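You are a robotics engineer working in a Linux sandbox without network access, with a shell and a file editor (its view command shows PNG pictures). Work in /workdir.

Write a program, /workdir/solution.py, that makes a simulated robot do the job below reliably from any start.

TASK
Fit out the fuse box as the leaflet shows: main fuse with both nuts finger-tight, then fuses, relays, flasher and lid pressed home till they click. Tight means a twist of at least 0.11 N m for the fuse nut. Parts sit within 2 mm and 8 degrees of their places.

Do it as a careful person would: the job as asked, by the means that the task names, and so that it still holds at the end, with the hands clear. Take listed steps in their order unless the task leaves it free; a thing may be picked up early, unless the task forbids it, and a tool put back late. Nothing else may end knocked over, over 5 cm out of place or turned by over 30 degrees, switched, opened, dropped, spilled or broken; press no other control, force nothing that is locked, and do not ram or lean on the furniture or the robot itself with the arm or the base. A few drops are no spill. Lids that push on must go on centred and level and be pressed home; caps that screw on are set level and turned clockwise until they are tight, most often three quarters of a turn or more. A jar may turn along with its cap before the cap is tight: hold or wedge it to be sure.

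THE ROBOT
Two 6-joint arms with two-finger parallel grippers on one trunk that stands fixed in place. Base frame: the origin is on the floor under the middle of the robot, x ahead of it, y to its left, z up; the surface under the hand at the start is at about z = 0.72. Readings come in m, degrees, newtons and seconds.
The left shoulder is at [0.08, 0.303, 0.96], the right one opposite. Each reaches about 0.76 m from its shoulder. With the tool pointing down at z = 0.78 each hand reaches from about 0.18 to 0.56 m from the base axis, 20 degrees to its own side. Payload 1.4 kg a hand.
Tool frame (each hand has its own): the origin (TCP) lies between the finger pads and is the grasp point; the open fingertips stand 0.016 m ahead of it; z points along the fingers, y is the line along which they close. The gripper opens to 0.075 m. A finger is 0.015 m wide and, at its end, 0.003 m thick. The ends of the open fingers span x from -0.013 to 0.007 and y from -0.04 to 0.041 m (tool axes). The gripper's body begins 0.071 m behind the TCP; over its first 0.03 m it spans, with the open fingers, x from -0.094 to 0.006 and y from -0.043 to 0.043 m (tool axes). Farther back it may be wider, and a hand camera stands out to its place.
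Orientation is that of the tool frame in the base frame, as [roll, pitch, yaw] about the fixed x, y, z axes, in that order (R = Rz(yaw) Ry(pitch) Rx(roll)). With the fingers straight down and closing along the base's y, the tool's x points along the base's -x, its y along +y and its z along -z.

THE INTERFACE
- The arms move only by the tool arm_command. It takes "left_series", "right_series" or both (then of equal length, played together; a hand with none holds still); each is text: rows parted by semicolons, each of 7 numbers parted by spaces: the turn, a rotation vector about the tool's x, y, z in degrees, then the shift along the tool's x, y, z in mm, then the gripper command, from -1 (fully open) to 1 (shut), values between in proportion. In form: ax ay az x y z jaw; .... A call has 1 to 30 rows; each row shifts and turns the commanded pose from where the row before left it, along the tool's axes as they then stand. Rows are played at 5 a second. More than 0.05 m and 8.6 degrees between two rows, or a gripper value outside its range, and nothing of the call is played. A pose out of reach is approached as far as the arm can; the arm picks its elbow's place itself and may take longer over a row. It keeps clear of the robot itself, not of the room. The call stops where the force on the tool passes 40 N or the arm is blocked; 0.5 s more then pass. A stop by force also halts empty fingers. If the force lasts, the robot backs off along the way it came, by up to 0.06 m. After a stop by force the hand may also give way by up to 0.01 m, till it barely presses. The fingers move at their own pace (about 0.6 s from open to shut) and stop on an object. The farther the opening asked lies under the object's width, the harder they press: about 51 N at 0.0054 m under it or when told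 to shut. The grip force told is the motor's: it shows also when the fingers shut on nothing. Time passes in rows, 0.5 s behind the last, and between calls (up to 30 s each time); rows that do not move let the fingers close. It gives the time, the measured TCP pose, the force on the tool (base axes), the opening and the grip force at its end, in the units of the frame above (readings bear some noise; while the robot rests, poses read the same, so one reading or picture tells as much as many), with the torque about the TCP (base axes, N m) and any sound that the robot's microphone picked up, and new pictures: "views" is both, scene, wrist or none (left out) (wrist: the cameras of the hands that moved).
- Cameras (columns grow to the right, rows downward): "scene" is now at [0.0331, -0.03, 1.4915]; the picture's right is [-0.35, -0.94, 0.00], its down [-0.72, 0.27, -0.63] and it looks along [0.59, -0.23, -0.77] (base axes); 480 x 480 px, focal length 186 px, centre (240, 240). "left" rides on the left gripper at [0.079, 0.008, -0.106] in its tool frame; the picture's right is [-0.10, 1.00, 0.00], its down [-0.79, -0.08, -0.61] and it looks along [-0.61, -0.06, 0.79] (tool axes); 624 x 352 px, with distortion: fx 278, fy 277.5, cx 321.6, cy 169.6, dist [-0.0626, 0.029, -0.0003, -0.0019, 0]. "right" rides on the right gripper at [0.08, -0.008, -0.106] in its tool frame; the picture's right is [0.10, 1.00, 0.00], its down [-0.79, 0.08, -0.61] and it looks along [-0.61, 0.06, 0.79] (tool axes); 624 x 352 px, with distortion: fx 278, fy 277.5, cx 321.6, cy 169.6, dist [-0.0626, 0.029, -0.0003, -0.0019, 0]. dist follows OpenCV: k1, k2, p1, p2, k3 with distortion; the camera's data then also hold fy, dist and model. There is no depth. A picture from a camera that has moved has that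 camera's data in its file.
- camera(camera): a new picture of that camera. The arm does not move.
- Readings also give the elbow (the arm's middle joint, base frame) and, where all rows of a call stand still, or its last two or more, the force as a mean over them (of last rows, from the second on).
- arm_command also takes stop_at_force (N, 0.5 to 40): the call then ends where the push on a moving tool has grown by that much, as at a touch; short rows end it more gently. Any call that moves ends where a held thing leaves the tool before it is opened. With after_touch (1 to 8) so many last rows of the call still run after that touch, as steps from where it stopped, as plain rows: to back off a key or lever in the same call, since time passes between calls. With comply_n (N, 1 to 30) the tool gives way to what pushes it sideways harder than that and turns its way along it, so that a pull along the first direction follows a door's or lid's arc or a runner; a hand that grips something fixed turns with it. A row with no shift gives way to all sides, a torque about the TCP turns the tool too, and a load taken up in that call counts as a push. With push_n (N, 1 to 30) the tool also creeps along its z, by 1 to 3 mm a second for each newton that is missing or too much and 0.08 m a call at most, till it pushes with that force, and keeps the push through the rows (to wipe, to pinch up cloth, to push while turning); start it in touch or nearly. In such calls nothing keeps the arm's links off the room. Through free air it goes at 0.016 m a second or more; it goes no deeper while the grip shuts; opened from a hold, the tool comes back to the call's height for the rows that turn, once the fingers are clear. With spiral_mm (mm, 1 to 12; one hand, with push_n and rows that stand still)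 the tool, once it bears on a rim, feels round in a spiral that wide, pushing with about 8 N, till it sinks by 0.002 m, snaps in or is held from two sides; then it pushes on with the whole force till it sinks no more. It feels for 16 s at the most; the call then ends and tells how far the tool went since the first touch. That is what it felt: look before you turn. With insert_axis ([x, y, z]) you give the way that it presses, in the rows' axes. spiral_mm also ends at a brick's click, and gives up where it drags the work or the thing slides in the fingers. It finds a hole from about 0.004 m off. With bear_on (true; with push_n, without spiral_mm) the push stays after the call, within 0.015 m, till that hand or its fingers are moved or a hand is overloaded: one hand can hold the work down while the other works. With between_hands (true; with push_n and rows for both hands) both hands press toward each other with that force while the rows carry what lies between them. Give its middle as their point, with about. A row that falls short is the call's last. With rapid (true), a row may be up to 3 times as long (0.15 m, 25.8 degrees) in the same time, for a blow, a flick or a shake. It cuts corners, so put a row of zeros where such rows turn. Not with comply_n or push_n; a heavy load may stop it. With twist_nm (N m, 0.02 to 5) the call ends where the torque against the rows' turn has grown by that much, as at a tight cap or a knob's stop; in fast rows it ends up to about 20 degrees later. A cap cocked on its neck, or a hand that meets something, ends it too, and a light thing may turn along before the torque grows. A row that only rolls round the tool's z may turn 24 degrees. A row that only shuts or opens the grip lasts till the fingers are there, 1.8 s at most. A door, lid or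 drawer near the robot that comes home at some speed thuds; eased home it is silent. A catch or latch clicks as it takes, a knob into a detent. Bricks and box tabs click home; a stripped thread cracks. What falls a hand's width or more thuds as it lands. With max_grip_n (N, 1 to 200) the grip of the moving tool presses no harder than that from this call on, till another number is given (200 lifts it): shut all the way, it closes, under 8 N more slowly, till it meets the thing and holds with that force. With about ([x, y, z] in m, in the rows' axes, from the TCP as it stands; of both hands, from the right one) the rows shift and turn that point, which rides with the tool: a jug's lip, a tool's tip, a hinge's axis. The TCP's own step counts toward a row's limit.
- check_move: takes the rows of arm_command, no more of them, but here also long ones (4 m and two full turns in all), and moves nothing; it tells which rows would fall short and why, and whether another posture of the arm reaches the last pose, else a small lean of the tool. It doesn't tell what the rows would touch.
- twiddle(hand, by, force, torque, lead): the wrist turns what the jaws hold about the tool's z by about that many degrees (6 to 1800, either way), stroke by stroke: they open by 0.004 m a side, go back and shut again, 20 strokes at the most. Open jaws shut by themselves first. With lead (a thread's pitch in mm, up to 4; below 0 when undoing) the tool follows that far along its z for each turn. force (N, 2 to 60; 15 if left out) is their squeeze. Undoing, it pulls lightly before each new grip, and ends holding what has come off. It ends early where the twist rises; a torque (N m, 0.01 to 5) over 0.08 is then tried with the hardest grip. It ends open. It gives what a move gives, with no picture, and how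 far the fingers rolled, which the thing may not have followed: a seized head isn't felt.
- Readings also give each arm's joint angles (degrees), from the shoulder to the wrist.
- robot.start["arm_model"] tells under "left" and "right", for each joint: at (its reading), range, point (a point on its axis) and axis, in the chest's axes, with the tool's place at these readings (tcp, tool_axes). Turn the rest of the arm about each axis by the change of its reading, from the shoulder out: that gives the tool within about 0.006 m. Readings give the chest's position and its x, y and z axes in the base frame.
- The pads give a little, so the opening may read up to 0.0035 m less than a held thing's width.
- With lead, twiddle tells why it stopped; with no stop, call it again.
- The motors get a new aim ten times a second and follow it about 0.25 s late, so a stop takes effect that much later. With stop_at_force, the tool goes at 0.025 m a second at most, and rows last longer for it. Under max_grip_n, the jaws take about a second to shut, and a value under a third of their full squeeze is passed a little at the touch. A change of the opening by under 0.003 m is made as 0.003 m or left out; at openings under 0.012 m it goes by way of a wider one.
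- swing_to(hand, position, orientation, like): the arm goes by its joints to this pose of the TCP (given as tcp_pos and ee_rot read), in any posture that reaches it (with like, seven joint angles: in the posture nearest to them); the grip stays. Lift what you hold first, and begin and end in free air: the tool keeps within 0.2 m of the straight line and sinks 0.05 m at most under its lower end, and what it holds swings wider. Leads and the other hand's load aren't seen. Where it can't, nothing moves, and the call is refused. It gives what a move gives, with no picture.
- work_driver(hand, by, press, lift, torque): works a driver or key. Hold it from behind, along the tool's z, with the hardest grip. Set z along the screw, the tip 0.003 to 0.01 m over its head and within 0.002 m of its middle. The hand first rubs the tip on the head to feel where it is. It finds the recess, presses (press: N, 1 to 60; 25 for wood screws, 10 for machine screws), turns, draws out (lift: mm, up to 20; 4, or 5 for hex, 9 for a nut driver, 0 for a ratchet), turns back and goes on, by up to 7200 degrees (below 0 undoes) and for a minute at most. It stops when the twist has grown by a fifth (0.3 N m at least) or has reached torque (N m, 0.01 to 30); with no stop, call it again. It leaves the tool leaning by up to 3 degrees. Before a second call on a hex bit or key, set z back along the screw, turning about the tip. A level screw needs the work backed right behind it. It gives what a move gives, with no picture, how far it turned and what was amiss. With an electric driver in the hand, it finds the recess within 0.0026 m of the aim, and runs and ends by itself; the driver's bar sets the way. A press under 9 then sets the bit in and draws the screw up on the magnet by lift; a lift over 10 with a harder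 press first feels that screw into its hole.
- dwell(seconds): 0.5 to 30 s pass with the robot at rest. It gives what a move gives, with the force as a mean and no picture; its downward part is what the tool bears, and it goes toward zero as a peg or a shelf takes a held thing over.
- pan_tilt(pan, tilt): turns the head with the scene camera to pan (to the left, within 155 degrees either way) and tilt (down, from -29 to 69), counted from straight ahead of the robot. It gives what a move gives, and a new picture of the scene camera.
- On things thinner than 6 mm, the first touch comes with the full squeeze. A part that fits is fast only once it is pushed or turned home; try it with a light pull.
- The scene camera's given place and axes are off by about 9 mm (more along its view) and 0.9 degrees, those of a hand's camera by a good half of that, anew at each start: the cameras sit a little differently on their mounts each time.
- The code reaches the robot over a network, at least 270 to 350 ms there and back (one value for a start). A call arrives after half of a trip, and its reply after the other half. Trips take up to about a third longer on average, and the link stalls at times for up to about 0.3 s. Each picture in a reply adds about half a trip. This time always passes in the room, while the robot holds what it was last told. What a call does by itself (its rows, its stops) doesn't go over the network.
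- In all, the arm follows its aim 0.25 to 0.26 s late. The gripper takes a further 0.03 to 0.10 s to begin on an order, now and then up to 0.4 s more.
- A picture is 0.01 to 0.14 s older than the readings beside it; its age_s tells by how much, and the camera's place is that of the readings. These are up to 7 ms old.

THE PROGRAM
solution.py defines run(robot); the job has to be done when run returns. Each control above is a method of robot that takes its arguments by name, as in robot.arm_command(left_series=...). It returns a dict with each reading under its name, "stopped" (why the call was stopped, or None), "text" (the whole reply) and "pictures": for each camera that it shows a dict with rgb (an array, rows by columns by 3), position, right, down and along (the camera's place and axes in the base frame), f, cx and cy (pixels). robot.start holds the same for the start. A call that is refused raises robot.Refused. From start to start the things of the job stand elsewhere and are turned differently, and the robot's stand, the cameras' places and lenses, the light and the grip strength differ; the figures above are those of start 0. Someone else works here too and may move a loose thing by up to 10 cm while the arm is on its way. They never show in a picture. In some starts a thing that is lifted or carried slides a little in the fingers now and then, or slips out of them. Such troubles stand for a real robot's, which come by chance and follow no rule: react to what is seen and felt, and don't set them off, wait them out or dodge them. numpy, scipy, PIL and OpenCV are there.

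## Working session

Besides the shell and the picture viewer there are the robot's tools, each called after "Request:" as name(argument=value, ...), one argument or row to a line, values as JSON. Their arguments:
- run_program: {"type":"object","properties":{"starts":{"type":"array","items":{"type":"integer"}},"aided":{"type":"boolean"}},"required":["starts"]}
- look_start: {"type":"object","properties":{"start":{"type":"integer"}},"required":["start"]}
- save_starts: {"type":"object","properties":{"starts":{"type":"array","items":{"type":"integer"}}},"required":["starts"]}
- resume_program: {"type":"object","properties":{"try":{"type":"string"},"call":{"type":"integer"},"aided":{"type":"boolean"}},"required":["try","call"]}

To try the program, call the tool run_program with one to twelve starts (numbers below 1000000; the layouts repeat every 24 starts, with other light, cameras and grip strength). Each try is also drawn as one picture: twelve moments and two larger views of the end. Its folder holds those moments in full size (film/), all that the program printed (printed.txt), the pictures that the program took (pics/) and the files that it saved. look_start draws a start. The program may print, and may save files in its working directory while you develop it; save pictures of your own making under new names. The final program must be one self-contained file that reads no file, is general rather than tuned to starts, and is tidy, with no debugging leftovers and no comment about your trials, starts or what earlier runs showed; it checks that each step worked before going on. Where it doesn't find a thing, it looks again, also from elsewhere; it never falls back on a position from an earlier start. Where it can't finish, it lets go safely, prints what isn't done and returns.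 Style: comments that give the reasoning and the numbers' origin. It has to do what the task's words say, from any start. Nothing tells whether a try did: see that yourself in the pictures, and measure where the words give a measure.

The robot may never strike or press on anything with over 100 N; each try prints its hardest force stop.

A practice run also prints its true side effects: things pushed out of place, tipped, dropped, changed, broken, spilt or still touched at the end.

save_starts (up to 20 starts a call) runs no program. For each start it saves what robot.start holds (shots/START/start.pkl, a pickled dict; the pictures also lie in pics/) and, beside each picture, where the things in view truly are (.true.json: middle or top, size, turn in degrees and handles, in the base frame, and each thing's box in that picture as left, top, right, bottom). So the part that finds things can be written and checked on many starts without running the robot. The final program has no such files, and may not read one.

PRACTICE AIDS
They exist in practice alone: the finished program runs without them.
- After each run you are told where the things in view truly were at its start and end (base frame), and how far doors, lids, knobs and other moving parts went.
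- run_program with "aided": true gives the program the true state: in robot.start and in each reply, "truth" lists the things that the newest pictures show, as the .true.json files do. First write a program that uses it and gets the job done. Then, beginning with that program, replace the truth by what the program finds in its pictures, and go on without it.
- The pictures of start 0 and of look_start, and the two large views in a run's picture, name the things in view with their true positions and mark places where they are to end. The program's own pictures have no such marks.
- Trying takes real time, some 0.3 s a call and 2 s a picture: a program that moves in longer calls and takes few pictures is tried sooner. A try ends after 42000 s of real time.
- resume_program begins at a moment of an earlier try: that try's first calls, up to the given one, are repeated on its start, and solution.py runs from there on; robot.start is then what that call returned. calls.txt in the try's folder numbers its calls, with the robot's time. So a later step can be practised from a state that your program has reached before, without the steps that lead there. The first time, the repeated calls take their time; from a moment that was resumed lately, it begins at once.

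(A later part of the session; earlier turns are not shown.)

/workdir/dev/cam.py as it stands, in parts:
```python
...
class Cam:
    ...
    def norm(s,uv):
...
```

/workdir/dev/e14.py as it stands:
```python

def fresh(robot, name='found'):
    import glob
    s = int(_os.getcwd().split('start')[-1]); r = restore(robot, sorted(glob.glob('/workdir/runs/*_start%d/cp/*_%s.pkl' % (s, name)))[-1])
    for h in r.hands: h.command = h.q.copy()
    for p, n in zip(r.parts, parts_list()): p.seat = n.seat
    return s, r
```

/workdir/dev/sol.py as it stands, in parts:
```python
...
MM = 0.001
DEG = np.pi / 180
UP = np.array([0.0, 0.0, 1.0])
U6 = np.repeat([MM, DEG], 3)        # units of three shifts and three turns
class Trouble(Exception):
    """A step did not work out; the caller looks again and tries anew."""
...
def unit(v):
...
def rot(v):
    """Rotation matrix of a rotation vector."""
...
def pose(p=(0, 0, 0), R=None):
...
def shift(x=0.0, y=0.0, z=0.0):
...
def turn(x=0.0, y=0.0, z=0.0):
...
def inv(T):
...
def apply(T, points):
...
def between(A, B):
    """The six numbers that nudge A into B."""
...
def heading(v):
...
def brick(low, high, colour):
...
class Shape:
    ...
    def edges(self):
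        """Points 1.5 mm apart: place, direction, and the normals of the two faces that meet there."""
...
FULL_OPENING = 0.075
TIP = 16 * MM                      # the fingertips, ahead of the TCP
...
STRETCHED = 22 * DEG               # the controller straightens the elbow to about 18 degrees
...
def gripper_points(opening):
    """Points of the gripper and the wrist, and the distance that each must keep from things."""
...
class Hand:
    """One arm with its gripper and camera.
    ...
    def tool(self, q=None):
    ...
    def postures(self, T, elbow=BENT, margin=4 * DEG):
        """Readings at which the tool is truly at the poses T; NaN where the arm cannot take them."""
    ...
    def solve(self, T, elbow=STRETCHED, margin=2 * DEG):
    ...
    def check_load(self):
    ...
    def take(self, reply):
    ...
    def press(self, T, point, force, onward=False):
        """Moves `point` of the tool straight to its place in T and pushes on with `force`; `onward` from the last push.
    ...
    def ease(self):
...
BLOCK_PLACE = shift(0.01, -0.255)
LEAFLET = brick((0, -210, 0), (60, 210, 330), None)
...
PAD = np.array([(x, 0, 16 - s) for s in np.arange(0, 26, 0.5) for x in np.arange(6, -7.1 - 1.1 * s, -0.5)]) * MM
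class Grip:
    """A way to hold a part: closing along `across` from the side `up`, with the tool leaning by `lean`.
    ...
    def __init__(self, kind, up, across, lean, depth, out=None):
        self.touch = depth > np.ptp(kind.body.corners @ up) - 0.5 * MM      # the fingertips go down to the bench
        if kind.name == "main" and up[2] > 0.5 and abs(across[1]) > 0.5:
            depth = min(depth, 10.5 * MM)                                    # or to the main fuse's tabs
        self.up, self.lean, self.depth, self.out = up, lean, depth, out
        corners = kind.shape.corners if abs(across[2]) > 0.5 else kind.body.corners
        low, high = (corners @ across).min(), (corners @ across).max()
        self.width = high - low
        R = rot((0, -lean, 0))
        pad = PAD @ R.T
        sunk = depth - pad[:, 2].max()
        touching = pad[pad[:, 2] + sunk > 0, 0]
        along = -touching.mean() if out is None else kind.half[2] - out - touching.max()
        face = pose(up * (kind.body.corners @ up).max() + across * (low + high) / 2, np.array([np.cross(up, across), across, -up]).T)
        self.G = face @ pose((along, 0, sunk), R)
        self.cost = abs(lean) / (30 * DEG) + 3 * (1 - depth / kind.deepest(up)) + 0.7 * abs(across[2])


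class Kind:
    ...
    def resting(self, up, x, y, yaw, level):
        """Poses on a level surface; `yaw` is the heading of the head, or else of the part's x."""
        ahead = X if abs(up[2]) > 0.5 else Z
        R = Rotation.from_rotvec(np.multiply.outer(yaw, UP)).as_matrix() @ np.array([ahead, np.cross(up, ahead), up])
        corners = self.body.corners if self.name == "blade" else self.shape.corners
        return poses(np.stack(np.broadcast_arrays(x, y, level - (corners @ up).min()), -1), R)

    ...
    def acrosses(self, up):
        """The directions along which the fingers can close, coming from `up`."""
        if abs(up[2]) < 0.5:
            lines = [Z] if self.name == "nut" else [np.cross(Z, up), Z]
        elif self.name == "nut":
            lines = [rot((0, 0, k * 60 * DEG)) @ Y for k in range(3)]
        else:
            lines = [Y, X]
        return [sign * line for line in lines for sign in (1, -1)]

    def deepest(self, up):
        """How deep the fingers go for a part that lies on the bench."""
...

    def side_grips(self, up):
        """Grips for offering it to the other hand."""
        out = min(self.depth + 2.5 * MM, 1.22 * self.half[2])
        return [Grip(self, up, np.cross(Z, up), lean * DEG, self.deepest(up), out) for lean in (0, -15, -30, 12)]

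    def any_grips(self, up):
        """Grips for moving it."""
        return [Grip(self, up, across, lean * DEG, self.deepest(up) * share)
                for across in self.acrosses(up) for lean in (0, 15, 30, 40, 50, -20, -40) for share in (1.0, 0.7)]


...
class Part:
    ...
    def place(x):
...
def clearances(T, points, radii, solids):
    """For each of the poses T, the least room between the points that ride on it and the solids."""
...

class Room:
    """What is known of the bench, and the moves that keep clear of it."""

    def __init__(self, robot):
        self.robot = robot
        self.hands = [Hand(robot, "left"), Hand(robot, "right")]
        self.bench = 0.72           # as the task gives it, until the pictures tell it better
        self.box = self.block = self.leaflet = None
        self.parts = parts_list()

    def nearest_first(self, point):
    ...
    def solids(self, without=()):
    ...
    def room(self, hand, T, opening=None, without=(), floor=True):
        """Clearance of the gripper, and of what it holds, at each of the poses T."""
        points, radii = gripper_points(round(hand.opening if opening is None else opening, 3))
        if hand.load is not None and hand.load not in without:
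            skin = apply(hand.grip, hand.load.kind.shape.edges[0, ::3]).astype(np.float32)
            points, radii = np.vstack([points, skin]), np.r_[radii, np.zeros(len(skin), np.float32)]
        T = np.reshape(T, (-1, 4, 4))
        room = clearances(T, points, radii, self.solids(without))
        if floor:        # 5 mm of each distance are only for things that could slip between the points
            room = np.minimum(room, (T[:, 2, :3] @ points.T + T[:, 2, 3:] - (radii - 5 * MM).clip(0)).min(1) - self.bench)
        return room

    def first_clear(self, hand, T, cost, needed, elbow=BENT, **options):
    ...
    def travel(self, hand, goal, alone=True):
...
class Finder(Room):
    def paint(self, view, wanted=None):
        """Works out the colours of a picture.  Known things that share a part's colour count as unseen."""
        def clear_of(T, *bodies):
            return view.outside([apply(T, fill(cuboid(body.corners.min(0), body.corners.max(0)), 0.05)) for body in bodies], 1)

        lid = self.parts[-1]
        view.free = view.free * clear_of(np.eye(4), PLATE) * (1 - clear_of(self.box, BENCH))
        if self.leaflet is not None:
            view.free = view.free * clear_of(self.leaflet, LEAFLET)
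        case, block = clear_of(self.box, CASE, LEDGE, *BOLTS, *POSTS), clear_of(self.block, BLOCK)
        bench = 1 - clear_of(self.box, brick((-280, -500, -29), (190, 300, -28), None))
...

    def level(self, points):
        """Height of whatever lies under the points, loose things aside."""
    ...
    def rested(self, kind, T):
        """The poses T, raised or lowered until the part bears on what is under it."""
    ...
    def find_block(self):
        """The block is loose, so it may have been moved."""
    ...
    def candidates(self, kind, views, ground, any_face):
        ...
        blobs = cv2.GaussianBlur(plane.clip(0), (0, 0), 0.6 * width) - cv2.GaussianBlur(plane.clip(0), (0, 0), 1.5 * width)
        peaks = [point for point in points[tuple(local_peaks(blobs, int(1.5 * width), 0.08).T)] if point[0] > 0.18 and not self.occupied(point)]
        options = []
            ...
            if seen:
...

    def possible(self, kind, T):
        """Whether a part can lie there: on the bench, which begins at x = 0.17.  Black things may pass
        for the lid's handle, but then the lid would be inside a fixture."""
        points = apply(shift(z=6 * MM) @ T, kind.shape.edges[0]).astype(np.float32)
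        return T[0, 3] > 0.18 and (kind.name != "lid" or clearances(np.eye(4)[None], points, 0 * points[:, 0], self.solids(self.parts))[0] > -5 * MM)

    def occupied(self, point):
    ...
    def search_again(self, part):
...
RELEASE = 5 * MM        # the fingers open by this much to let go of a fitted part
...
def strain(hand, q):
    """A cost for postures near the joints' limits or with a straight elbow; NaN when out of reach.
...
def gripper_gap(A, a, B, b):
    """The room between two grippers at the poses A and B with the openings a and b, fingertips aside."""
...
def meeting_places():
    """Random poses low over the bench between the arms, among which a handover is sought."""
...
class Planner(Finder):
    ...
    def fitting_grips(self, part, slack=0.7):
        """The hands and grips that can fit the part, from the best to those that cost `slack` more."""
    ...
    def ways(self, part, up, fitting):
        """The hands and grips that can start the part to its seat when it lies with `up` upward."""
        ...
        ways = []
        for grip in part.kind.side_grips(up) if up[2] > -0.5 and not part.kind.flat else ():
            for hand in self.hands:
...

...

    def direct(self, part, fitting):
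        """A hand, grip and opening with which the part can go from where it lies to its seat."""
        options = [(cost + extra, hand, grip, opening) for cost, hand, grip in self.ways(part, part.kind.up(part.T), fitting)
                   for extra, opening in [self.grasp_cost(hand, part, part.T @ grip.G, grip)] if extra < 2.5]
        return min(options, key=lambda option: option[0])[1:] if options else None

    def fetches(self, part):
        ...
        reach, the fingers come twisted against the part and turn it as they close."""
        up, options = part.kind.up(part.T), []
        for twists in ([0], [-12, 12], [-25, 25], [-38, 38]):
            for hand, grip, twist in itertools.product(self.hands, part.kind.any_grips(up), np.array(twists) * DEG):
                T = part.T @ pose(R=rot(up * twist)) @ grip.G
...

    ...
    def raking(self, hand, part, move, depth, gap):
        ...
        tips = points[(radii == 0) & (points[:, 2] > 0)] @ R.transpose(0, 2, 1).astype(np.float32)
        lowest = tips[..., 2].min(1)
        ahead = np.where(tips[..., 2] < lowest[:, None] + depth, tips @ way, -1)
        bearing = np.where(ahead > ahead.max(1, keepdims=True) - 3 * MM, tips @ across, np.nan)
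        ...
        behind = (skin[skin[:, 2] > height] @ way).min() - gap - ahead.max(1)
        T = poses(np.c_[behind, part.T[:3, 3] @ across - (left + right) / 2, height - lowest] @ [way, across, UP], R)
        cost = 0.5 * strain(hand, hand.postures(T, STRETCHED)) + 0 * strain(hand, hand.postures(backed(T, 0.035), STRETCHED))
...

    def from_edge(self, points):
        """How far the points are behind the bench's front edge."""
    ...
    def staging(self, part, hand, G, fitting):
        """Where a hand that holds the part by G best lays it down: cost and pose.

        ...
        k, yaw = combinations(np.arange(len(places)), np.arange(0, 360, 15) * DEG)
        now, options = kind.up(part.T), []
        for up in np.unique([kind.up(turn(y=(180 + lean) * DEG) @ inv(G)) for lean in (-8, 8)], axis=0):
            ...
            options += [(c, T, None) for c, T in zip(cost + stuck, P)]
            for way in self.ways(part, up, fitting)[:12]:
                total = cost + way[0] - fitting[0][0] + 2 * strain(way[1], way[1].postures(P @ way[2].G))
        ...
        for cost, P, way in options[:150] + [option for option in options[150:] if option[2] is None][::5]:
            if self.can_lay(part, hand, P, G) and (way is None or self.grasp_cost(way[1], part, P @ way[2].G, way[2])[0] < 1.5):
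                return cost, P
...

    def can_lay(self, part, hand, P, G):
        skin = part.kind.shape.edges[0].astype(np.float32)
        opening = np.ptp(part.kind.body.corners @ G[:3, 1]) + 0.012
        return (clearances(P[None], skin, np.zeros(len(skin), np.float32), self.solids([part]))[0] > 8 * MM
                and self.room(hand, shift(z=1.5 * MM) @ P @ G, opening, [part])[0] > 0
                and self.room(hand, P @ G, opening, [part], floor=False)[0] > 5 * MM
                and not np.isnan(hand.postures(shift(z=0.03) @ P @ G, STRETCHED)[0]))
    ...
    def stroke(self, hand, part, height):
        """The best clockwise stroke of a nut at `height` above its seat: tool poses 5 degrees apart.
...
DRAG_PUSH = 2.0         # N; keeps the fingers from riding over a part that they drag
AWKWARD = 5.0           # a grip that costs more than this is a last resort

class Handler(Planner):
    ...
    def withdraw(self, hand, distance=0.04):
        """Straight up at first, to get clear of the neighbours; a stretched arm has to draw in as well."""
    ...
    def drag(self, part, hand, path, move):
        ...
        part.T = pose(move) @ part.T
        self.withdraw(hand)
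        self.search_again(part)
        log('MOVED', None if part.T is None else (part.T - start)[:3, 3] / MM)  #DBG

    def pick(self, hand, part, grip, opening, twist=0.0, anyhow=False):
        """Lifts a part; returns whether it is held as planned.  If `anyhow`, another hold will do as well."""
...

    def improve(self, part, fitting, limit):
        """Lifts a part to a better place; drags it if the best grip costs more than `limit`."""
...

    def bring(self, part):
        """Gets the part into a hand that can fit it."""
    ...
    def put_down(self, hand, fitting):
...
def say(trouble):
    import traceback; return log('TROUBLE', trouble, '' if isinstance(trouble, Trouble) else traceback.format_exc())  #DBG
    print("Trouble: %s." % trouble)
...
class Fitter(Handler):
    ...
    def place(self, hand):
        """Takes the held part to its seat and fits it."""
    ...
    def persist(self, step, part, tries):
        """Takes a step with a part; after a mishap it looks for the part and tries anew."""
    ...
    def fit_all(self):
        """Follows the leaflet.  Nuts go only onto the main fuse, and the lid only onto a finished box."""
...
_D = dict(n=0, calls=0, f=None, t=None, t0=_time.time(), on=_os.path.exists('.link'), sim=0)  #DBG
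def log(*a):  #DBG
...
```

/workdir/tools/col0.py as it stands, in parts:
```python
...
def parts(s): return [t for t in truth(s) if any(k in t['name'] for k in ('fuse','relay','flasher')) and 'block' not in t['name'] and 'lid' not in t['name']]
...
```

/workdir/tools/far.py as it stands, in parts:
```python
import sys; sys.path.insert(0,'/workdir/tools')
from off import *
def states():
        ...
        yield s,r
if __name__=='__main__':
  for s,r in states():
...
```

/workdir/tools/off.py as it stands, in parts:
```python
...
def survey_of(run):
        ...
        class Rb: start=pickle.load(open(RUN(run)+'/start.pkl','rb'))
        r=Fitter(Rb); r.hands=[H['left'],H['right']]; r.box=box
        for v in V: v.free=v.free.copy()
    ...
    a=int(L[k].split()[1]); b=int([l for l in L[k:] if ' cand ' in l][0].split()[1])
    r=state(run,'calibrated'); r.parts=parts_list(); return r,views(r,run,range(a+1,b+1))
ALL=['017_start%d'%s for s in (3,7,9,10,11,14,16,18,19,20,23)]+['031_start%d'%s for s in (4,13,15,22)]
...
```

```bash
cd /workdir && tools/ed <<'E'
sub('s3k', '''        self.touch = depth > np.ptp(kind.body.corners @ up) - 0.5 * MM      # the fingertips go down to the bench
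        if kind.name == "main" and up[2] > 0.5 and abs(across[1]) > 0.5:
            depth = min(depth, 10.5 * MM)                                    # or to the main fuse's tabs
''', '''        if kind.name == "main" and abs(across[1]) > 0.5:
            depth = min(depth, 9 * MM)                                      # clear of the holes in its tabs
        self.touch = depth > np.ptp(kind.body.corners @ up) - 0.5 * MM      # the fingertips go down to the bench
''',
'''        ahead = X if abs(up[2]) > 0.5 else Z
''', '''        ahead = X if abs(up[2]) > 0.5 else unit(Z - up[2] * up)
''',
'''        if abs(up[2]) < 0.5:
            lines = [Z] if self.name == "nut" else [np.cross(Z, up), Z]
        elif self.name == "nut":
            lines = [rot((0, 0, k * 60 * DEG)) @ Y for k in range(3)]
        else:
            lines = [Y, X]
''', '''        if abs(up[2]) < 0.5:
            lines = [np.cross(Z, up), Z]
        elif self.name == "nut":
            lines = [rot((0, 0, k * 60 * DEG)) @ Y for k in range(3)]
        else:
            lines = [Y, X]
        if self.name == "main" and up[2] < 0.5:        # its tabs are in the way
            lines = lines[1:]
''',
'''    def side_grips(self, up):
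        """Grips for offering it to the other hand."""
        out = min(self.depth + 2.5 * MM, 1.22 * self.half[2])
''', '''    def offering_grips(self, up):
        """Grips that leave its head free for the other hand."""
        out = min(self.depth + 2.5 * MM, 1.22 * self.half[2])
        if up[2] < -0.5:
            return [Grip(self, up, across, lean * DEG, 2 * self.half[2] - out) for across in self.acrosses(up) for lean in (0, 30, -30)]
''')
sub('s7', '''        for grip in part.kind.side_grips(up) if up[2] > -0.5 and not part.kind.flat else ():''',
 '''        for grip in () if part.kind.flat else part.kind.offering_grips(up):''')
sub('s5', '''        if floor:        # 5 mm of each distance are only for things that could slip between the points
            room = np.minimum(room, (T[:, 2, :3] @ points.T + T[:, 2, 3:] - (radii - 5 * MM).clip(0)).min(1) - self.bench)
        return room
''', '''        return np.minimum(room, lowest(T, points, radii) - self.bench) if floor else room
''', '''

class Room:''', '''

def lowest(T, points, radii):
    """The least height of the points at the poses T.  5 mm of each radius are only for things that could slip between them."""
    return (T[..., 2, :3] @ points.T + T[..., 2, 3:] - (radii - 5 * MM).clip(0)).min(-1)


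class Room:''')
sub('s7', "lowest = tips[..., 2].min(1)", "bottom = tips[..., 2].min(1)", "< lowest[:, None] + depth", "< bottom[:, None] + depth", "height - lowest]", "height - bottom]")
cut('s7', '''        now, options = kind.up(part.T), []''', '''            for way in self.ways(part, up, fitting)[:12]:''', '''        now, options, opening = kind.up(part.T), [], round(np.ptp(kind.body.corners @ G[:3, 1]) + 0.012, 3)
        turning = 6.0 if self.ways(part, now, fitting) else -6.0
        for up in np.unique([kind.up(turn(y=(180 + lean) * DEG) @ inv(G)) for lean in (-8, 8)], axis=0):
            topples = abs(up @ {"blade": Z, "main": Y}.get(kind.name, 0 * Z)) > 0.5        # then it should fall the right way
            P = kind.resting(unit(up + 0.35 * topples * kind.ups[0]), places[k, 0], places[k, 1], yaw, self.bench)
            P[:, 2, 3] += self.bench - min(lowest(P[0] @ G, *gripper_points(opening)), apply(P[0], kind.shape.corners)[:, 2].min())
            cost = crowded[k] + strain(hand, hand.postures(P @ G, STRETCHED + 8 * DEG)) + turning * (up @ now < 0.9)
            P, cost = P[cost < 99], cost[cost < 99]
            stuck = 8.0 - 3 * up[2] * kind.flat + 8 * np.linalg.norm(P[:, :2, 3] - (0.32, 0), axis=1)
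            options += [(c, T, None) for c, T in zip(cost + stuck, P)]
''')
sub('s7', "if self.can_lay(part, hand, P, G) and", "if self.can_lay(part, hand, P, G, opening) and",
'''    def can_lay(self, part, hand, P, G):
        skin = part.kind.shape.edges[0].astype(np.float32)
        opening = np.ptp(part.kind.body.corners @ G[:3, 1]) + 0.012
''', '''    def can_lay(self, part, hand, P, G, opening):
        skin = part.kind.shape.edges[0].astype(np.float32)
''', '''                and self.room(hand, shift(z=1.5 * MM) @ P @ G, opening, [part])[0] > 0
''', '')
sub('s6', "if point[0] > 0.18 and not self.occupied(point)]", "if not self.occupied(point)]",
'''        """Whether a part can lie there: on the bench, which begins at x = 0.17.  Black things may pass
        for the lid's handle, but then the lid would be inside a fixture."""
        points = apply(shift(z=6 * MM) @ T, kind.shape.edges[0]).astype(np.float32)
        return T[0, 3] > 0.18 and (kind.name != "lid" or clearances(np.eye(4)[None], points, 0 * points[:, 0], self.solids(self.parts))[0] > -5 * MM)
''', '''        """Black things may pass for the lid's handle, but then the lid would be inside a fixture."""
        points = apply(shift(z=6 * MM) @ T, kind.shape.edges[0]).astype(np.float32)
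        return kind.name != "lid" or clearances(np.eye(4)[None], points, 0 * points[:, 0], self.solids(self.parts))[0] > -5 * MM
''', "clear_of(self.leaflet, LEAFLET)", "clear_of(self.leaflet, brick((-4, -225, 0), (60, 225, 330), None))")
cut('s8', "    def improve(self", "    def bring(self", '''    def move(self, part, fetches, fitting):
        """Lifts a part to a better place.  A leaning grip can turn it from a face that is of no use."""
        options, useless = [], not self.ways(part, part.kind.up(part.T), fitting)
        for hand in self.hands:
            own = [option for option in fetches if option[1] is hand]
            for cost, _, grip, twist, opening in own[:4] + [option for option in own[4:] if useless and abs(option[2].lean) > 35 * DEG][:4]:
                options.append((cost + self.staging(part, hand, grip.G, fitting)[0], hand, grip, opening, twist))
        _, hand, grip, opening, twist = min(options, key=lambda option: option[0])
        planned = self.pick(hand, part, grip, opening, twist, anyhow=True)
        self.put_down(hand, fitting)
        if not planned or twist or part.T[2, :3] @ grip.up < 0.97:        # it may have turned or toppled
            self.search_again(part)

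    def improve(self, part, fitting, limit):
        """Makes a part easier to take.  It is dragged if the best grip costs more than `limit`; if it
        cannot be got at, its neighbour has to make way."""
        fetches = self.fetches(part)
        dragging = None if fetches and fetches[0][0] < limit else self.dragging(part)
        if dragging is not None:
            return self.drag(part, *dragging)
        if fetches:
            return self.move(part, fetches, fitting)
        gaps = {other: np.linalg.norm(apply(other.T, other.kind.shape.edges[0]) - part.T[:3, 3], axis=1).min()
                for other in self.parts if other is not part and other.T is not None and not other.fitted}
        for other in sorted(gaps, key=gaps.get):
            if gaps[other] < 0.1 and self.fetches(other):
                return self.move(other, self.fetches(other), self.fitting_grips(other))
        raise Trouble("no grip can lift the " + part.name)

''')
sub('s8', '''        self.withdraw(hand)
        hand.check_load()
        return planned
''', '''        if self.plugged(part):
            self.pry(hand)
        self.withdraw(hand)
        hand.check_load()
        return planned

    def pry(self, hand):
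        """The block would come up with a part that is plugged into it.  So the fingers rock on their tips,
        which levers the part out and holds the block down."""
        T = hand.tool()
        inward = np.sign(apply(inv(T), self.block[:3, 3])[0])
        pivot = np.array([6.5 * MM * inward, 0, TIP])
        hand.press(T, pivot, -PRY_PUSH * UP)
        for angle in (8, 16, 24):
            hand.press(T @ pose(pivot) @ turn(y=-inward * angle * DEG) @ pose(-pivot), pivot, -PRY_PUSH * UP, onward=True)
            log('pry', between(T, hand.tool()) / U6, hand.force, hand.moment, hand.heard)  #DBG
        hand.ease()
''', '''AWKWARD = 5.0 ''', '''PRY_PUSH = 8.0          # N; 60 mm from the block's edge it outweighs the lever's 0.4 N m
AWKWARD = 5.0 ''')
sub('s7', '''    def direct(self, part, fitting):
''', '''    def plugged(self, part):
        """Whether the part stands in one of the block's slots."""
        return part.T[2, 2] > 0.9 and apply(part.T, part.kind.foot)[2] < self.level(part.T[:3, 3]) - 3 * MM

    def direct(self, part, fitting):
''', "        return min(options, key=lambda option: option[0])[1:] if options else None", "        return min(options, key=lambda option: option[0])[1:] if options and not self.plugged(part) else None",
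'''        up, options = part.kind.up(part.T), []
''', '''        up, options = part.kind.up(part.T), []
        grips = part.kind.prying_grips() if self.plugged(part) else part.kind.any_grips(up)
''', "itertools.product(self.hands, part.kind.any_grips(up), np.array(twists) * DEG)", "itertools.product(self.hands, grips, np.array(twists) * DEG)")
sub('s3k', '''    def any_grips(self, up):
''', '''    def prying_grips(self):
        """Grips that reach down to what it is plugged into."""
        return [Grip(self, Z, across, 0.0, 2 * self.half[2]) for across in (Y, -Y)]

    def any_grips(self, up):
''')
E
cat > dev/e20.py <<'E'

def run(robot):
    s, r = fresh(robot); _D['limit'] = 14 * 60
    try:
        r.find_block(); log('block', between(r.box @ BLOCK_PLACE, r.block) / U6)
        r.persist(r.fit, r.parts[12], 2)
    except _Stop: print('time')
E
tools/build dev/e14.py dev/e20.py
```

```text
(no output)
```

```bash
cd /workdir && tools/ed <<'E'
sub('s8', '''        T = hand.tool()
        inward = np.sign(apply(inv(T), self.block[:3, 3])[0])
        pivot = np.array([6.5 * MM * inward, 0, TIP])
''', '''        T, pivot = hand.tool(), PAD[0]
''', "turn(y=-inward * angle * DEG)", "turn(y=-angle * DEG)", "PRY_PUSH = 8.0          # N; 60 mm from the block's edge it outweighs the lever's 0.4 N m", "PRY_PUSH = 10.0         # N; with the block's own 4 N, it outweighs the lever's 0.45 N m")
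E
cat > tools/dry.py <<'E'
import sys; sys.path.insert(0,'/workdir/tools')
from far import *
import sol, copy
def follow(h,path,**k):
    if len(path): h.q=np.array(path[-1]); h.command=h.q.copy()
def settle(h,T,*a,**k): follow(h,[h.solve(T)]); return 0.0
def set_opening(h,o): h.opening=min(o,FULL_OPENING); h.jaw=0
Hand.follow,Hand.settle,Hand.set_opening=follow,settle,set_opening
Hand.play=Hand.rebase=Hand.press=Hand.ease=lambda *a,**k:True
Hand.view=lambda h:None
sol.read_print=lambda kind,T,*a:T
class Dry(Fitter):
    def look(s,h): return None
    def locate(s,*a,**k): return True
    def block_astray(s,v): return False
    def trace_held(s,kind,T,*a): return T
    def shut(s,h,w): h.opening=w-1*MM; h.jaw=1; return True
    def lower(s,h,T,within=0): settle(h,T)
    def in_hand(s,h,T): s.travel(h,h.solve(T))
    def search_again(s,p):
        up=p.kind.up(p.T)
        if abs(up@{"blade":Z,"main":Y}.get(p.kind.name,0*Z))>.5 and not s.plugged(p): up=p.kind.ups[0]
        if p.T[2,:3]@up<.95 or p.T[2,3]<s.bench+.001:
            a=p.T[:3,:3]@(X if abs(up[2])>.5 else Z); p.T=p.kind.resting(up,p.T[0,3],p.T[1,3],heading(a),s.bench)
        else: p.T=s.rested(p.kind,p.T[None])[0] if not s.plugged(p) else p.T
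    def insert(s,h,seat): settle(h,s.box@seat@inv(h.grip)); h.set_opening(h.opening+RELEASE)
    cover=insert
    def screw(s,p):
        h=s.fitting_grips(p)[0][1]; s.story.append('S'+'/'.join(str(None if x is None else len(x)*5-5) for x in [s.stroke(h,p,z*MM) for z in (7.5,5,2.5,0)])); p.T=s.box@p.seat
    def pick(s,h,p,g,o,twist=0.,anyhow=False): s.story.append('%s%s%.0f%s'%('' if p is s.now else '(%d)'%s.parts.index(p),h.side[0],g.lean/DEG,'t%.0f'%(twist/DEG) if twist else '')); return Fitter.pick(s,h,p,g,o,twist,anyhow)
    def lay(s,h,P): s.story.append('lay%.0f'%P[2,2]); return Fitter.lay(s,h,P)
    def drag(s,p,h,path,m): s.story.append('drag%.0f'%(np.linalg.norm(m)/MM)); return Fitter.drag(s,p,h,path,m)
    def persist(s,step,p,n):
        s.story,s.now,t=[],p,time.time(); sol.say=lambda e:s.story.append('!!%s'%(e if isinstance(e,Trouble) else __import__('traceback').format_exc())); Fitter.persist(s,step,p,min(n,2))
        if time.time()-t>15: s.story.append('%.0fs'%(time.time()-t))
        s.all.append((s.parts.index(p),step.__name__,s.story))
class Rb:
    class Refused(Exception): pass
def dry(r):
    r=copy.copy(r); r.parts=[copy.copy(p) for p in r.parts]; r.hands=[copy.copy(h) for h in r.hands]
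    r.__class__=Dry; r.robot=Rb; r.all=[]
    for p in r.parts: p.fitted=p.done=p.doubted=False; p.turned=0.
    return r
if __name__=='__main__':
  for s,r in states():
    if sys.argv[1:] and str(s%24) not in sys.argv[1:]: continue
    r=dry(r); t=time.time()
    for p in r.parts:
        if p.T is None: p.done=True; print('missing',p.name)
    r.fit_all()
    print(s%24,'%.0fs'%(time.time()-t),[p.name for p in r.parts if not p.done],'; '.join('%s%d %s'%(n[0]*(n!='fit'),k,' '.join(st)) for k,n,st in r.all if len(st)>3 or any(x[0] in '!dS(' for x in st)),flush=True)
E
(python3 tools/dry.py 0 1 3 4 10 11 12 > /tmp/d1.txt 2>&1 & python3 tools/dry.py 13 14 15 16 18 19 22 23 > /tmp/d2.txt 2>&1; wait); cat /tmp/d1.txt /tmp/d2.txt | cut -c1-700
```

```text
Still running in the background as job /tmp/bash_jobs.1000/46603b6a450d (pid 26479).
```

```bash
cat /tmp/d1.txt /tmp/d2.txt | cut -c1-600
```

```text
12 33s [] g4 drag85; g6 drag100; g7 drag100; 1 l15 lay1 r40 S105/55/45/45; 2 r30 S115/120/120/45
10 171s [] g14 drag15 drag10 109s; 1 l30 S120/120/165/50; 2 l15 lay1 r0 S180/180/180/55 16s; 7 r0 !!no handover was found for the pump relay lay0 l0
3 72s [] 1 r0 S180/180/180/50; 2 r0 S180/180/180/55 18s
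1 61s [] g13 drag45; g14 drag90; 1 l30 lay1 l0 S180/180/180/60 16s; 2 l0 S180/165/180/50
0 76s [] g4 drag75; g5 drag90; g13 drag60 drag75; g15 drag85; g16 drag45; 1 r0 S180/165/165/50; 2 r20 S180/180/180/45
11 107s [] g13 drag85; g14 drag25 r40 lay0; g16 drag75 r40t38 lay0; 1 l20 S120/120/120/45; 2 l30 S115/120/55/45; 12 drag50 r12 44s
4 90s ['lid'] 1 l0 S180/180/175/45; 2 l-15 S180/180/180/60; 17 !!no grip can lift the lid !!no grip can lift the lid; 17 !!no grip can lift the lid !!no grip can lift the lid
19 106s [] g1 drag85; 1 l40 lay1 r0 S180/165/165/50 15s; 2 r50t-12 lay1 r0 S180/180/180/55 15s; 11 drag40 r30t38 lay0 l0 39s
18 118s [] g4 drag70; g11 drag100; g12 drag90 23s; 1 l0 S225/180/180/60 16s; 2 l50t12 lay-1 l50 lay0 l40 lay0 r40 lay1 l0 S225/165/170/50 33s
14 70s [] g3 drag30; 1 l0 lay1 r0 S180/180/180/50; 2 l0 lay1 r0 S180/180/180/50 19s; 5 r0 !!no handover was found for the horn relay lay0 l0
23 75s [] g4 drag55; 1 l0 lay1 r0 S180/180/180/45; 2 l30 lay1 r0 S180/180/180/50 19s; 12 r0 lay1 l0 lay0 l0
16 71s [] 1 r0 S225/180/180/50; 2 r30 lay1 r0 S225/225/175/45; 4 drag80 r0 lay0 l0 20s
22 64s [] 1 r0 S180/180/180/50; 2 r0 S225/180/180/55; 6 r0 !!no handover was found for the fan relay lay0 l0; 8 r-40 lay0 r0 lay0 l0
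15 58s [] 1 l15 lay1 r0 S180/180/175/50; 2 r0 S180/180/175/45
13 100s [] 1 r0 S180/180/180/50; 2 r30 lay1 r0 S225/180/175/45 18s; 11 drag90 r0 lay0 l0 18s; 17 drag90 r0 23s
```

```bash
cd /workdir && cat > /tmp/m.py <<'E'
import sys; sys.path.insert(0,'/workdir/tools')
from dry import *
S={s%24:r for s,r in states()}
for lay,k in ((10,7),(14,5),(22,6),(0,9),(0,3)):
    r=dry(S[lay]); p=r.parts[k]
    for q in r.parts[:k]: q.T=r.box@q.seat
    fit=r.fitting_grips(p); places=meeting_places(); places=places[r.from_edge(places[:,:3,3])>.07]
    for up in p.kind.up(p.T),-Z:
      print(lay,p.name,up,len(places),[(h.side[0],int(g.lean/DEG),g.G[:3,1].round().astype(int).tolist()) for c,h,g in fit])
      for h in r.hands:
        o=[]
        for g in p.kind.offering_grips(up):
            ok=places[~np.isnan(h.postures(places@g.G)[:,0])]
            o.append([int((~np.isnan(t.postures(ok@top.G)[:,0]+t.postures(ok@top.G@shift(z=-.05),STRETCHED)[:,0])).sum()) if gripper_gap(g.G,g.width+.012,top.G,top.width+.01)>8*MM else -1 for c,t,top in fit if t is not h])
        print('   ',h.side,str(o).replace(' ',''))
r=dry(S[4]); p=r.parts[-1]; print(apply(inv(r.box),p.T[:3,3])/MM,heading((inv(r.box)@p.T)[:3,0])/DEG)
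E
python3 /tmp/m.py | cut -c1-250; grep -n "lid" runs/031_start4/log.txt | head -8 | cut -c1-120; python3 tools/mos.py 031_start4 -300 400 100 900 1.1
```

```text
10 pump relay [ 0. -1.  0.] 20000 [('r', 29, [0, 1, 0]), ('l', 40, [0, 1, 0]), ('r', 40, [0, 1, 0]), ('l', 29, [0, 1, 0]), ('r', 40, [-1, 0, 0])]
    left [[315,340,-1],[156,175,-1],[76,85,-1],[428,454,-1]]
    right [[176,191],[116,129],[64,70],[236,254]]
10 pump relay [-0. -0. -1.] 20000 [('r', 29, [0, 1, 0]), ('l', 40, [0, 1, 0]), ('r', 40, [0, 1, 0]), ('l', 29, [0, 1, 0]), ('r', 40, [-1, 0, 0])]
    left [[13,31,27],[0,0,16],[110,173,165],[0,0,10],[7,12,20],[0,0,18],[11,28,0],[3,9,8],[120,156,0],[2,7,28],[14,15,0],[5,13,178]]
    right [[59,21],[3,0],[253,170],[0,0],[9,3],[0,0],[22,10],[12,7],[48,25],[46,17],[29,10],[171,121]]
14 horn relay [ 0. -1.  0.] 20000 [('r', 29, [0, 1, 0]), ('l', 40, [0, 1, 0]), ('r', 40, [0, 1, 0]), ('r', 40, [-1, 0, 0])]
    left [[257,278,-1],[118,134,-1],[44,59,-1],[379,402,-1]]
    right [[186],[123],[78],[233]]
14 horn relay [-0. -0. -1.] 20000 [('r', 29, [0, 1, 0]), ('l', 40, [0, 1, 0]), ('r', 40, [0, 1, 0]), ('r', 40, [-1, 0, 0])]
    left [[20,47,53],[0,2,23],[147,203,190],[0,0,21],[4,7,20],[0,0,29],[21,49,1],[7,21,5],[136,173,0],[6,16,49],[6,8,1],[11,23,205]]
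    right [[33],[0],[174],[0],[6],[0],[10],[12],[17],[32],[13],[142]]
22 fan relay [ 0. -1.  0.] 20000 [('r', 20, [0, 1, 0]), ('r', 10, [0, 1, 0]), ('r', 20, [-1, 0, 0]), ('r', 29, [0, 1, 0]), ('l', 29, [0, 1, 0]), ('r', 10, [-1, 0, 0]), ('r', 29, [-1, 0, 0])]
    left [[254,252,-1,253,-1,-1],[118,120,41,117,24,-1],[49,55,12,47,9,28],[362,356,-1,371,-1,-1]]
    right [[224],[162],[97],[275]]
22 fan relay [-0. -0. -1.] 20000 [('r', 20, [0, 1, 0]), ('r', 10, [0, 1, 0]), ('r', 20, [-1, 0, 0]), ('r', 29, [0, 1, 0]), ('l', 29, [0, 1, 0]), ('r', 10, [-1, 0, 0]), ('r', 29, [-1, 0, 0])]
    left [[5,1,9,22,1,25],[0,6,4,0,6,7],[93,61,109,153,92,146],[0,0,0,0,0,4],[5,3,14,9,12,17],[8,37,5,0,10,10],[4,1,0,24,0,1],[6,5,2,9,1,4],[103,86,6,143,25,1],[1,0,6,6,0,21],[10,11,0,8,5,0],[10,10,102,13,57,145]]
    right [[17],[0],[134],[0],[5],[0],[6],[12],[11],[13],[9],[123]]
0 10 A fuse of slot 1 [ 0.  1. -0.] 12356 [('r', 10, [0, 1, 0]), ('r', 10, [0, -1, 0]), ('r', 20, [0, 1, 0]), ('r', 20, [0, -1, 0]), ('r', 10, [1, 0, 0]), ('r', 10, [-1, 0, 0]), ('r', 20, [1, 0, 0]), ('r', 20, [-1, 0, 0]), ('r', 29, [0, 1, 0]), ('r',
    left [[162,114,142,111,-1,180,-1,132,118,107],[115,47,101,43,1,115,14,75,87,44],[70,21,56,14,1,65,3,34,46,14],[210,177,186,166,-1,-1,-1,174,156,161]]
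    right [[],[],[],[]]
0 10 A fuse of slot 1 [-0. -0. -1.] 12356 [('r', 10, [0, 1, 0]), ('r', 10, [0, -1, 0]), ('r', 20, [0, 1, 0]), ('r', 20, [0, -1, 0]), ('r', 10, [1, 0, 0]), ('r', 10, [-1, 0, 0]), ('r', 20, [1, 0, 0]), ('r', 20, [-1, 0, 0]), ('r', 29, [0, 1, 0]), ('r',
    left [[1,0,4,0,0,0,0,7,19,0],[3,0,0,1,6,2,3,1,0,1],[38,18,56,6,6,61,5,71,92,0],[1,0,0,3,0,0,3,0,1,10],[1,2,2,0,5,7,5,6,7,0],[29,32,8,58,64,2,73,3,1,90],[2,0,4,1,0,0,2,0,22,4],[4,11,5,9,5,3,0,2,8,7],[55,6,70,3,30,16,51,4,98,6],[0,0,1,3,0,0,0,3,6,1
    right [[],[],[],[],[],[],[],[],[],[],[],[]]
0 30 A cartridge [ 1. -0. -0.] 12356 [('r', 29, [0, 1, 0]), ('r', 29, [0, -1, 0]), ('r', 20, [0, 1, 0]), ('r', 20, [0, -1, 0]), ('r', 40, [0, 1, 0]), ('r', 40, [0, -1, 0]), ('r', 29, [-1, 0, 0]), ('r', 29, [1, 0, 0]), ('r', 40, [1, 0, 0]), ('r', 40, 
    left [[97,-1,128,-1,69,-1,119,119,96,111],[40,-1,66,11,21,-1,52,70,55,49],[11,10,24,6,2,-1,11,35,29,14],[145,-1,181,-1,112,-1,193,164,140,184]]
    right [[],[],[],[]]
0 30 A cartridge [-0. -0. -1.] 12356 [('r', 29, [0, 1, 0]), ('r', 29, [0, -1, 0]), ('r', 20, [0, 1, 0]), ('r', 20, [0, -1, 0]), ('r', 40, [0, 1, 0]), ('r', 40, [0, -1, 0]), ('r', 29, [-1, 0, 0]), ('r', 29, [1, 0, 0]), ('r', 40, [1, 0, 0]), ('r', 40, 
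    left [[19,0,5,0,36,0,19,4,14,36],[0,1,0,1,2,1,6,4,5,12],[94,0,60,5,130,0,89,9,20,128],[1,11,0,2,1,25,3,14,32,9],[6,0,2,0,5,0,6,4,15,9],[1,92,9,56,0,123,8,85,108,15],[21,5,5,1,40,9,1,13,32,1],[8,8,5,9,13,7,3,0,0,3],[97,7,71,3,120,12,0,80,122,0],[5
    right [[],[],[],[],[],[],[],[],[],[],[],[]]
[ 51.15 567.64  22.92] -2.211735566924256
13:[109 52 307] cand dark lid 0.44 [ 84.08 553.    22.93] True
14:[109 52 307] cand dark lid 0.00 [-227.34  271.5    23.05] False
53:[157 75 455] cand dark lid 0.17 [-236.01  262.59   22.92] True
54:[157 75 455] cand dark lid 0.02 [ -68.31 -580.5    23.  ] True
86:[157 75 455] cand dark lid 0.17 [-236.01  262.59   22.92] True
87:[157 75 455] cand dark lid 0.02 [ -68.31 -580.5    23.  ] False
90:[160 76 481] cand dark lid 0.29 [-235.38  260.9    22.75] True
91:[160 76 481] cand dark lid 0.02 [ -68.31 -580.5    23.  ] True
```

View /workdir/pics/a.png

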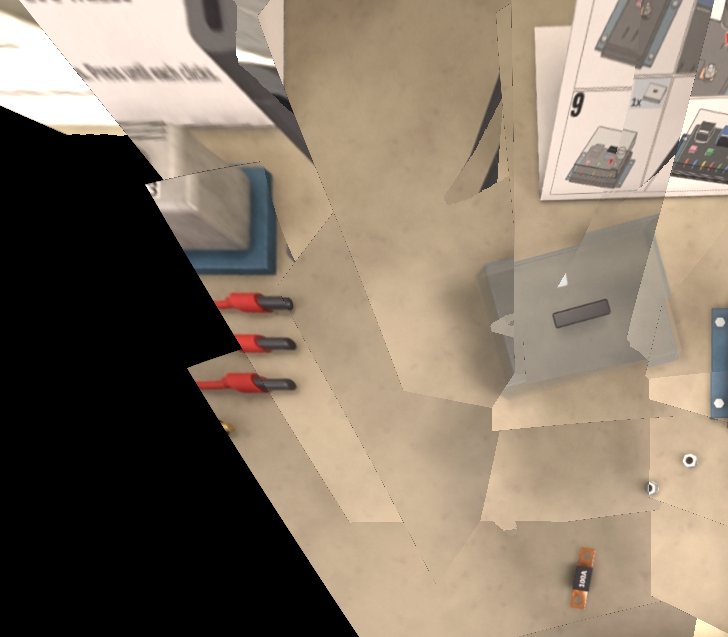

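```bash
cd /workdir && tools/ed <<'E'
sub('s3k', '''            return [Grip(self, up, across, lean * DEG, 2 * self.half[2] - out) for across in self.acrosses(up) for lean in (0, 30, -30)]
''', '''            return [Grip(self, up, Y, -30 * DEG, 2 * self.half[2] - out)]        # the hands cannot face each other squarely
''')
sub('s7', '''                for k in np.argsort(total)[:30]:
                    if total[k] < best[0] and min(self.room(giver, places[k] @ np.array([A, A @ shift(z=-0.05)])).min(),
                                                  self.room(taker, places[k] @ np.array([grip.G, away]), 0.04).min()) > 0.02:
''', '''                for k in np.argsort(total)[:(total < best[0]).sum()]:
                    if (total[k] < best[0] and self.room(giver, places[k] @ np.array([A, A @ shift(z=-0.05)])).min() > 0.02
                            and self.room(taker, places[k] @ np.array([grip.G, away]), 0.04).min() > 0.02):
''')
E
sed -i "s/r=state(run,'calibrated'); r.parts=parts_list(); return r,views(r,run,range(a+1,b+1))/r=state(run,'calibrated'); r.parts=parts_list(); return r,views(r,run,range(a+1,b+1))[:27]/; s/r.box=box$/r.box=box; r.block=box@BLOCK_PLACE/" tools/off.py
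sed -i "s/^ALL=.*/ALL=['017_start%d'%s for s in (9,16,20,23)]+['031_start%d'%s for s in (4,13,15,22)]+['044_start%d'%s for s in (24,25,26,27,29,31,34,35,36,38,42,43)]/" tools/off.py
time python3 tools/tfind.py
```

```text
Traceback (most recent call last):
  File "/workdir/tools/tfind.py", line 6, in <module>
    r,V=survey_of(run); t0=time.time(); r.find_leaflet(V); r.detect(V,.25); t2=time.time()
        ~~~~~~~~~^^^^^
  File "/workdir/tools/off.py", line 18, in survey_of
    V,box,H=smos.survey_views(RUN(run))
            ~~~~~~~~~~~~~~~~~^^^^^^^^^^
  File "/workdir/tools/smos.py", line 10, in survey_views
    for s in cal: H[s].set_errors(cal[s])
                  ~~~~~~~~~~~~~~~^^^^^^^^
  File "/workdir/dev/sol.py", line 397, in set_errors
    self.offsets = errors[:6] + [0.3 * errors[4] - errors[17], 0.09 * DEG, 0.2 * DEG, 0, 0, 0]
                                                   ~~~~~~^^^^
IndexError: index 17 is out of bounds for axis 0 with size 17

real	0m0.303s
user	0m0.429s
sys	0m0.028s
```

```bash
cd /workdir && sed -i "s/H\[s\].set_errors(cal\[s\])/H[s].set_errors(np.r_[cal[s],0][:18])/" tools/smos.py && time python3 tools/tfind.py
```

```text
9 8.2s
16 7.3s
20 8.5s
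23 8.5s
4 8.4s MISSING 20 A fuse of slot 8;
13 8.5s
15 8.8s
22 7.9s
24 8.8s
25 8.8s
26 9.3s
27 10.0s
29 9.5s
31 9.8s
34 9.9s 20 A fuse of slot 8 0.48 twenty amp fuse 1;
35 10.6s
36 9.0s
38 8.8s 30 A fuse of slot 5 0.49 thirty amp fuse 3;
42 8.7s
43 8.3s
real	3m6.685s
user	3m6.370s
sys	0m0.303s
```

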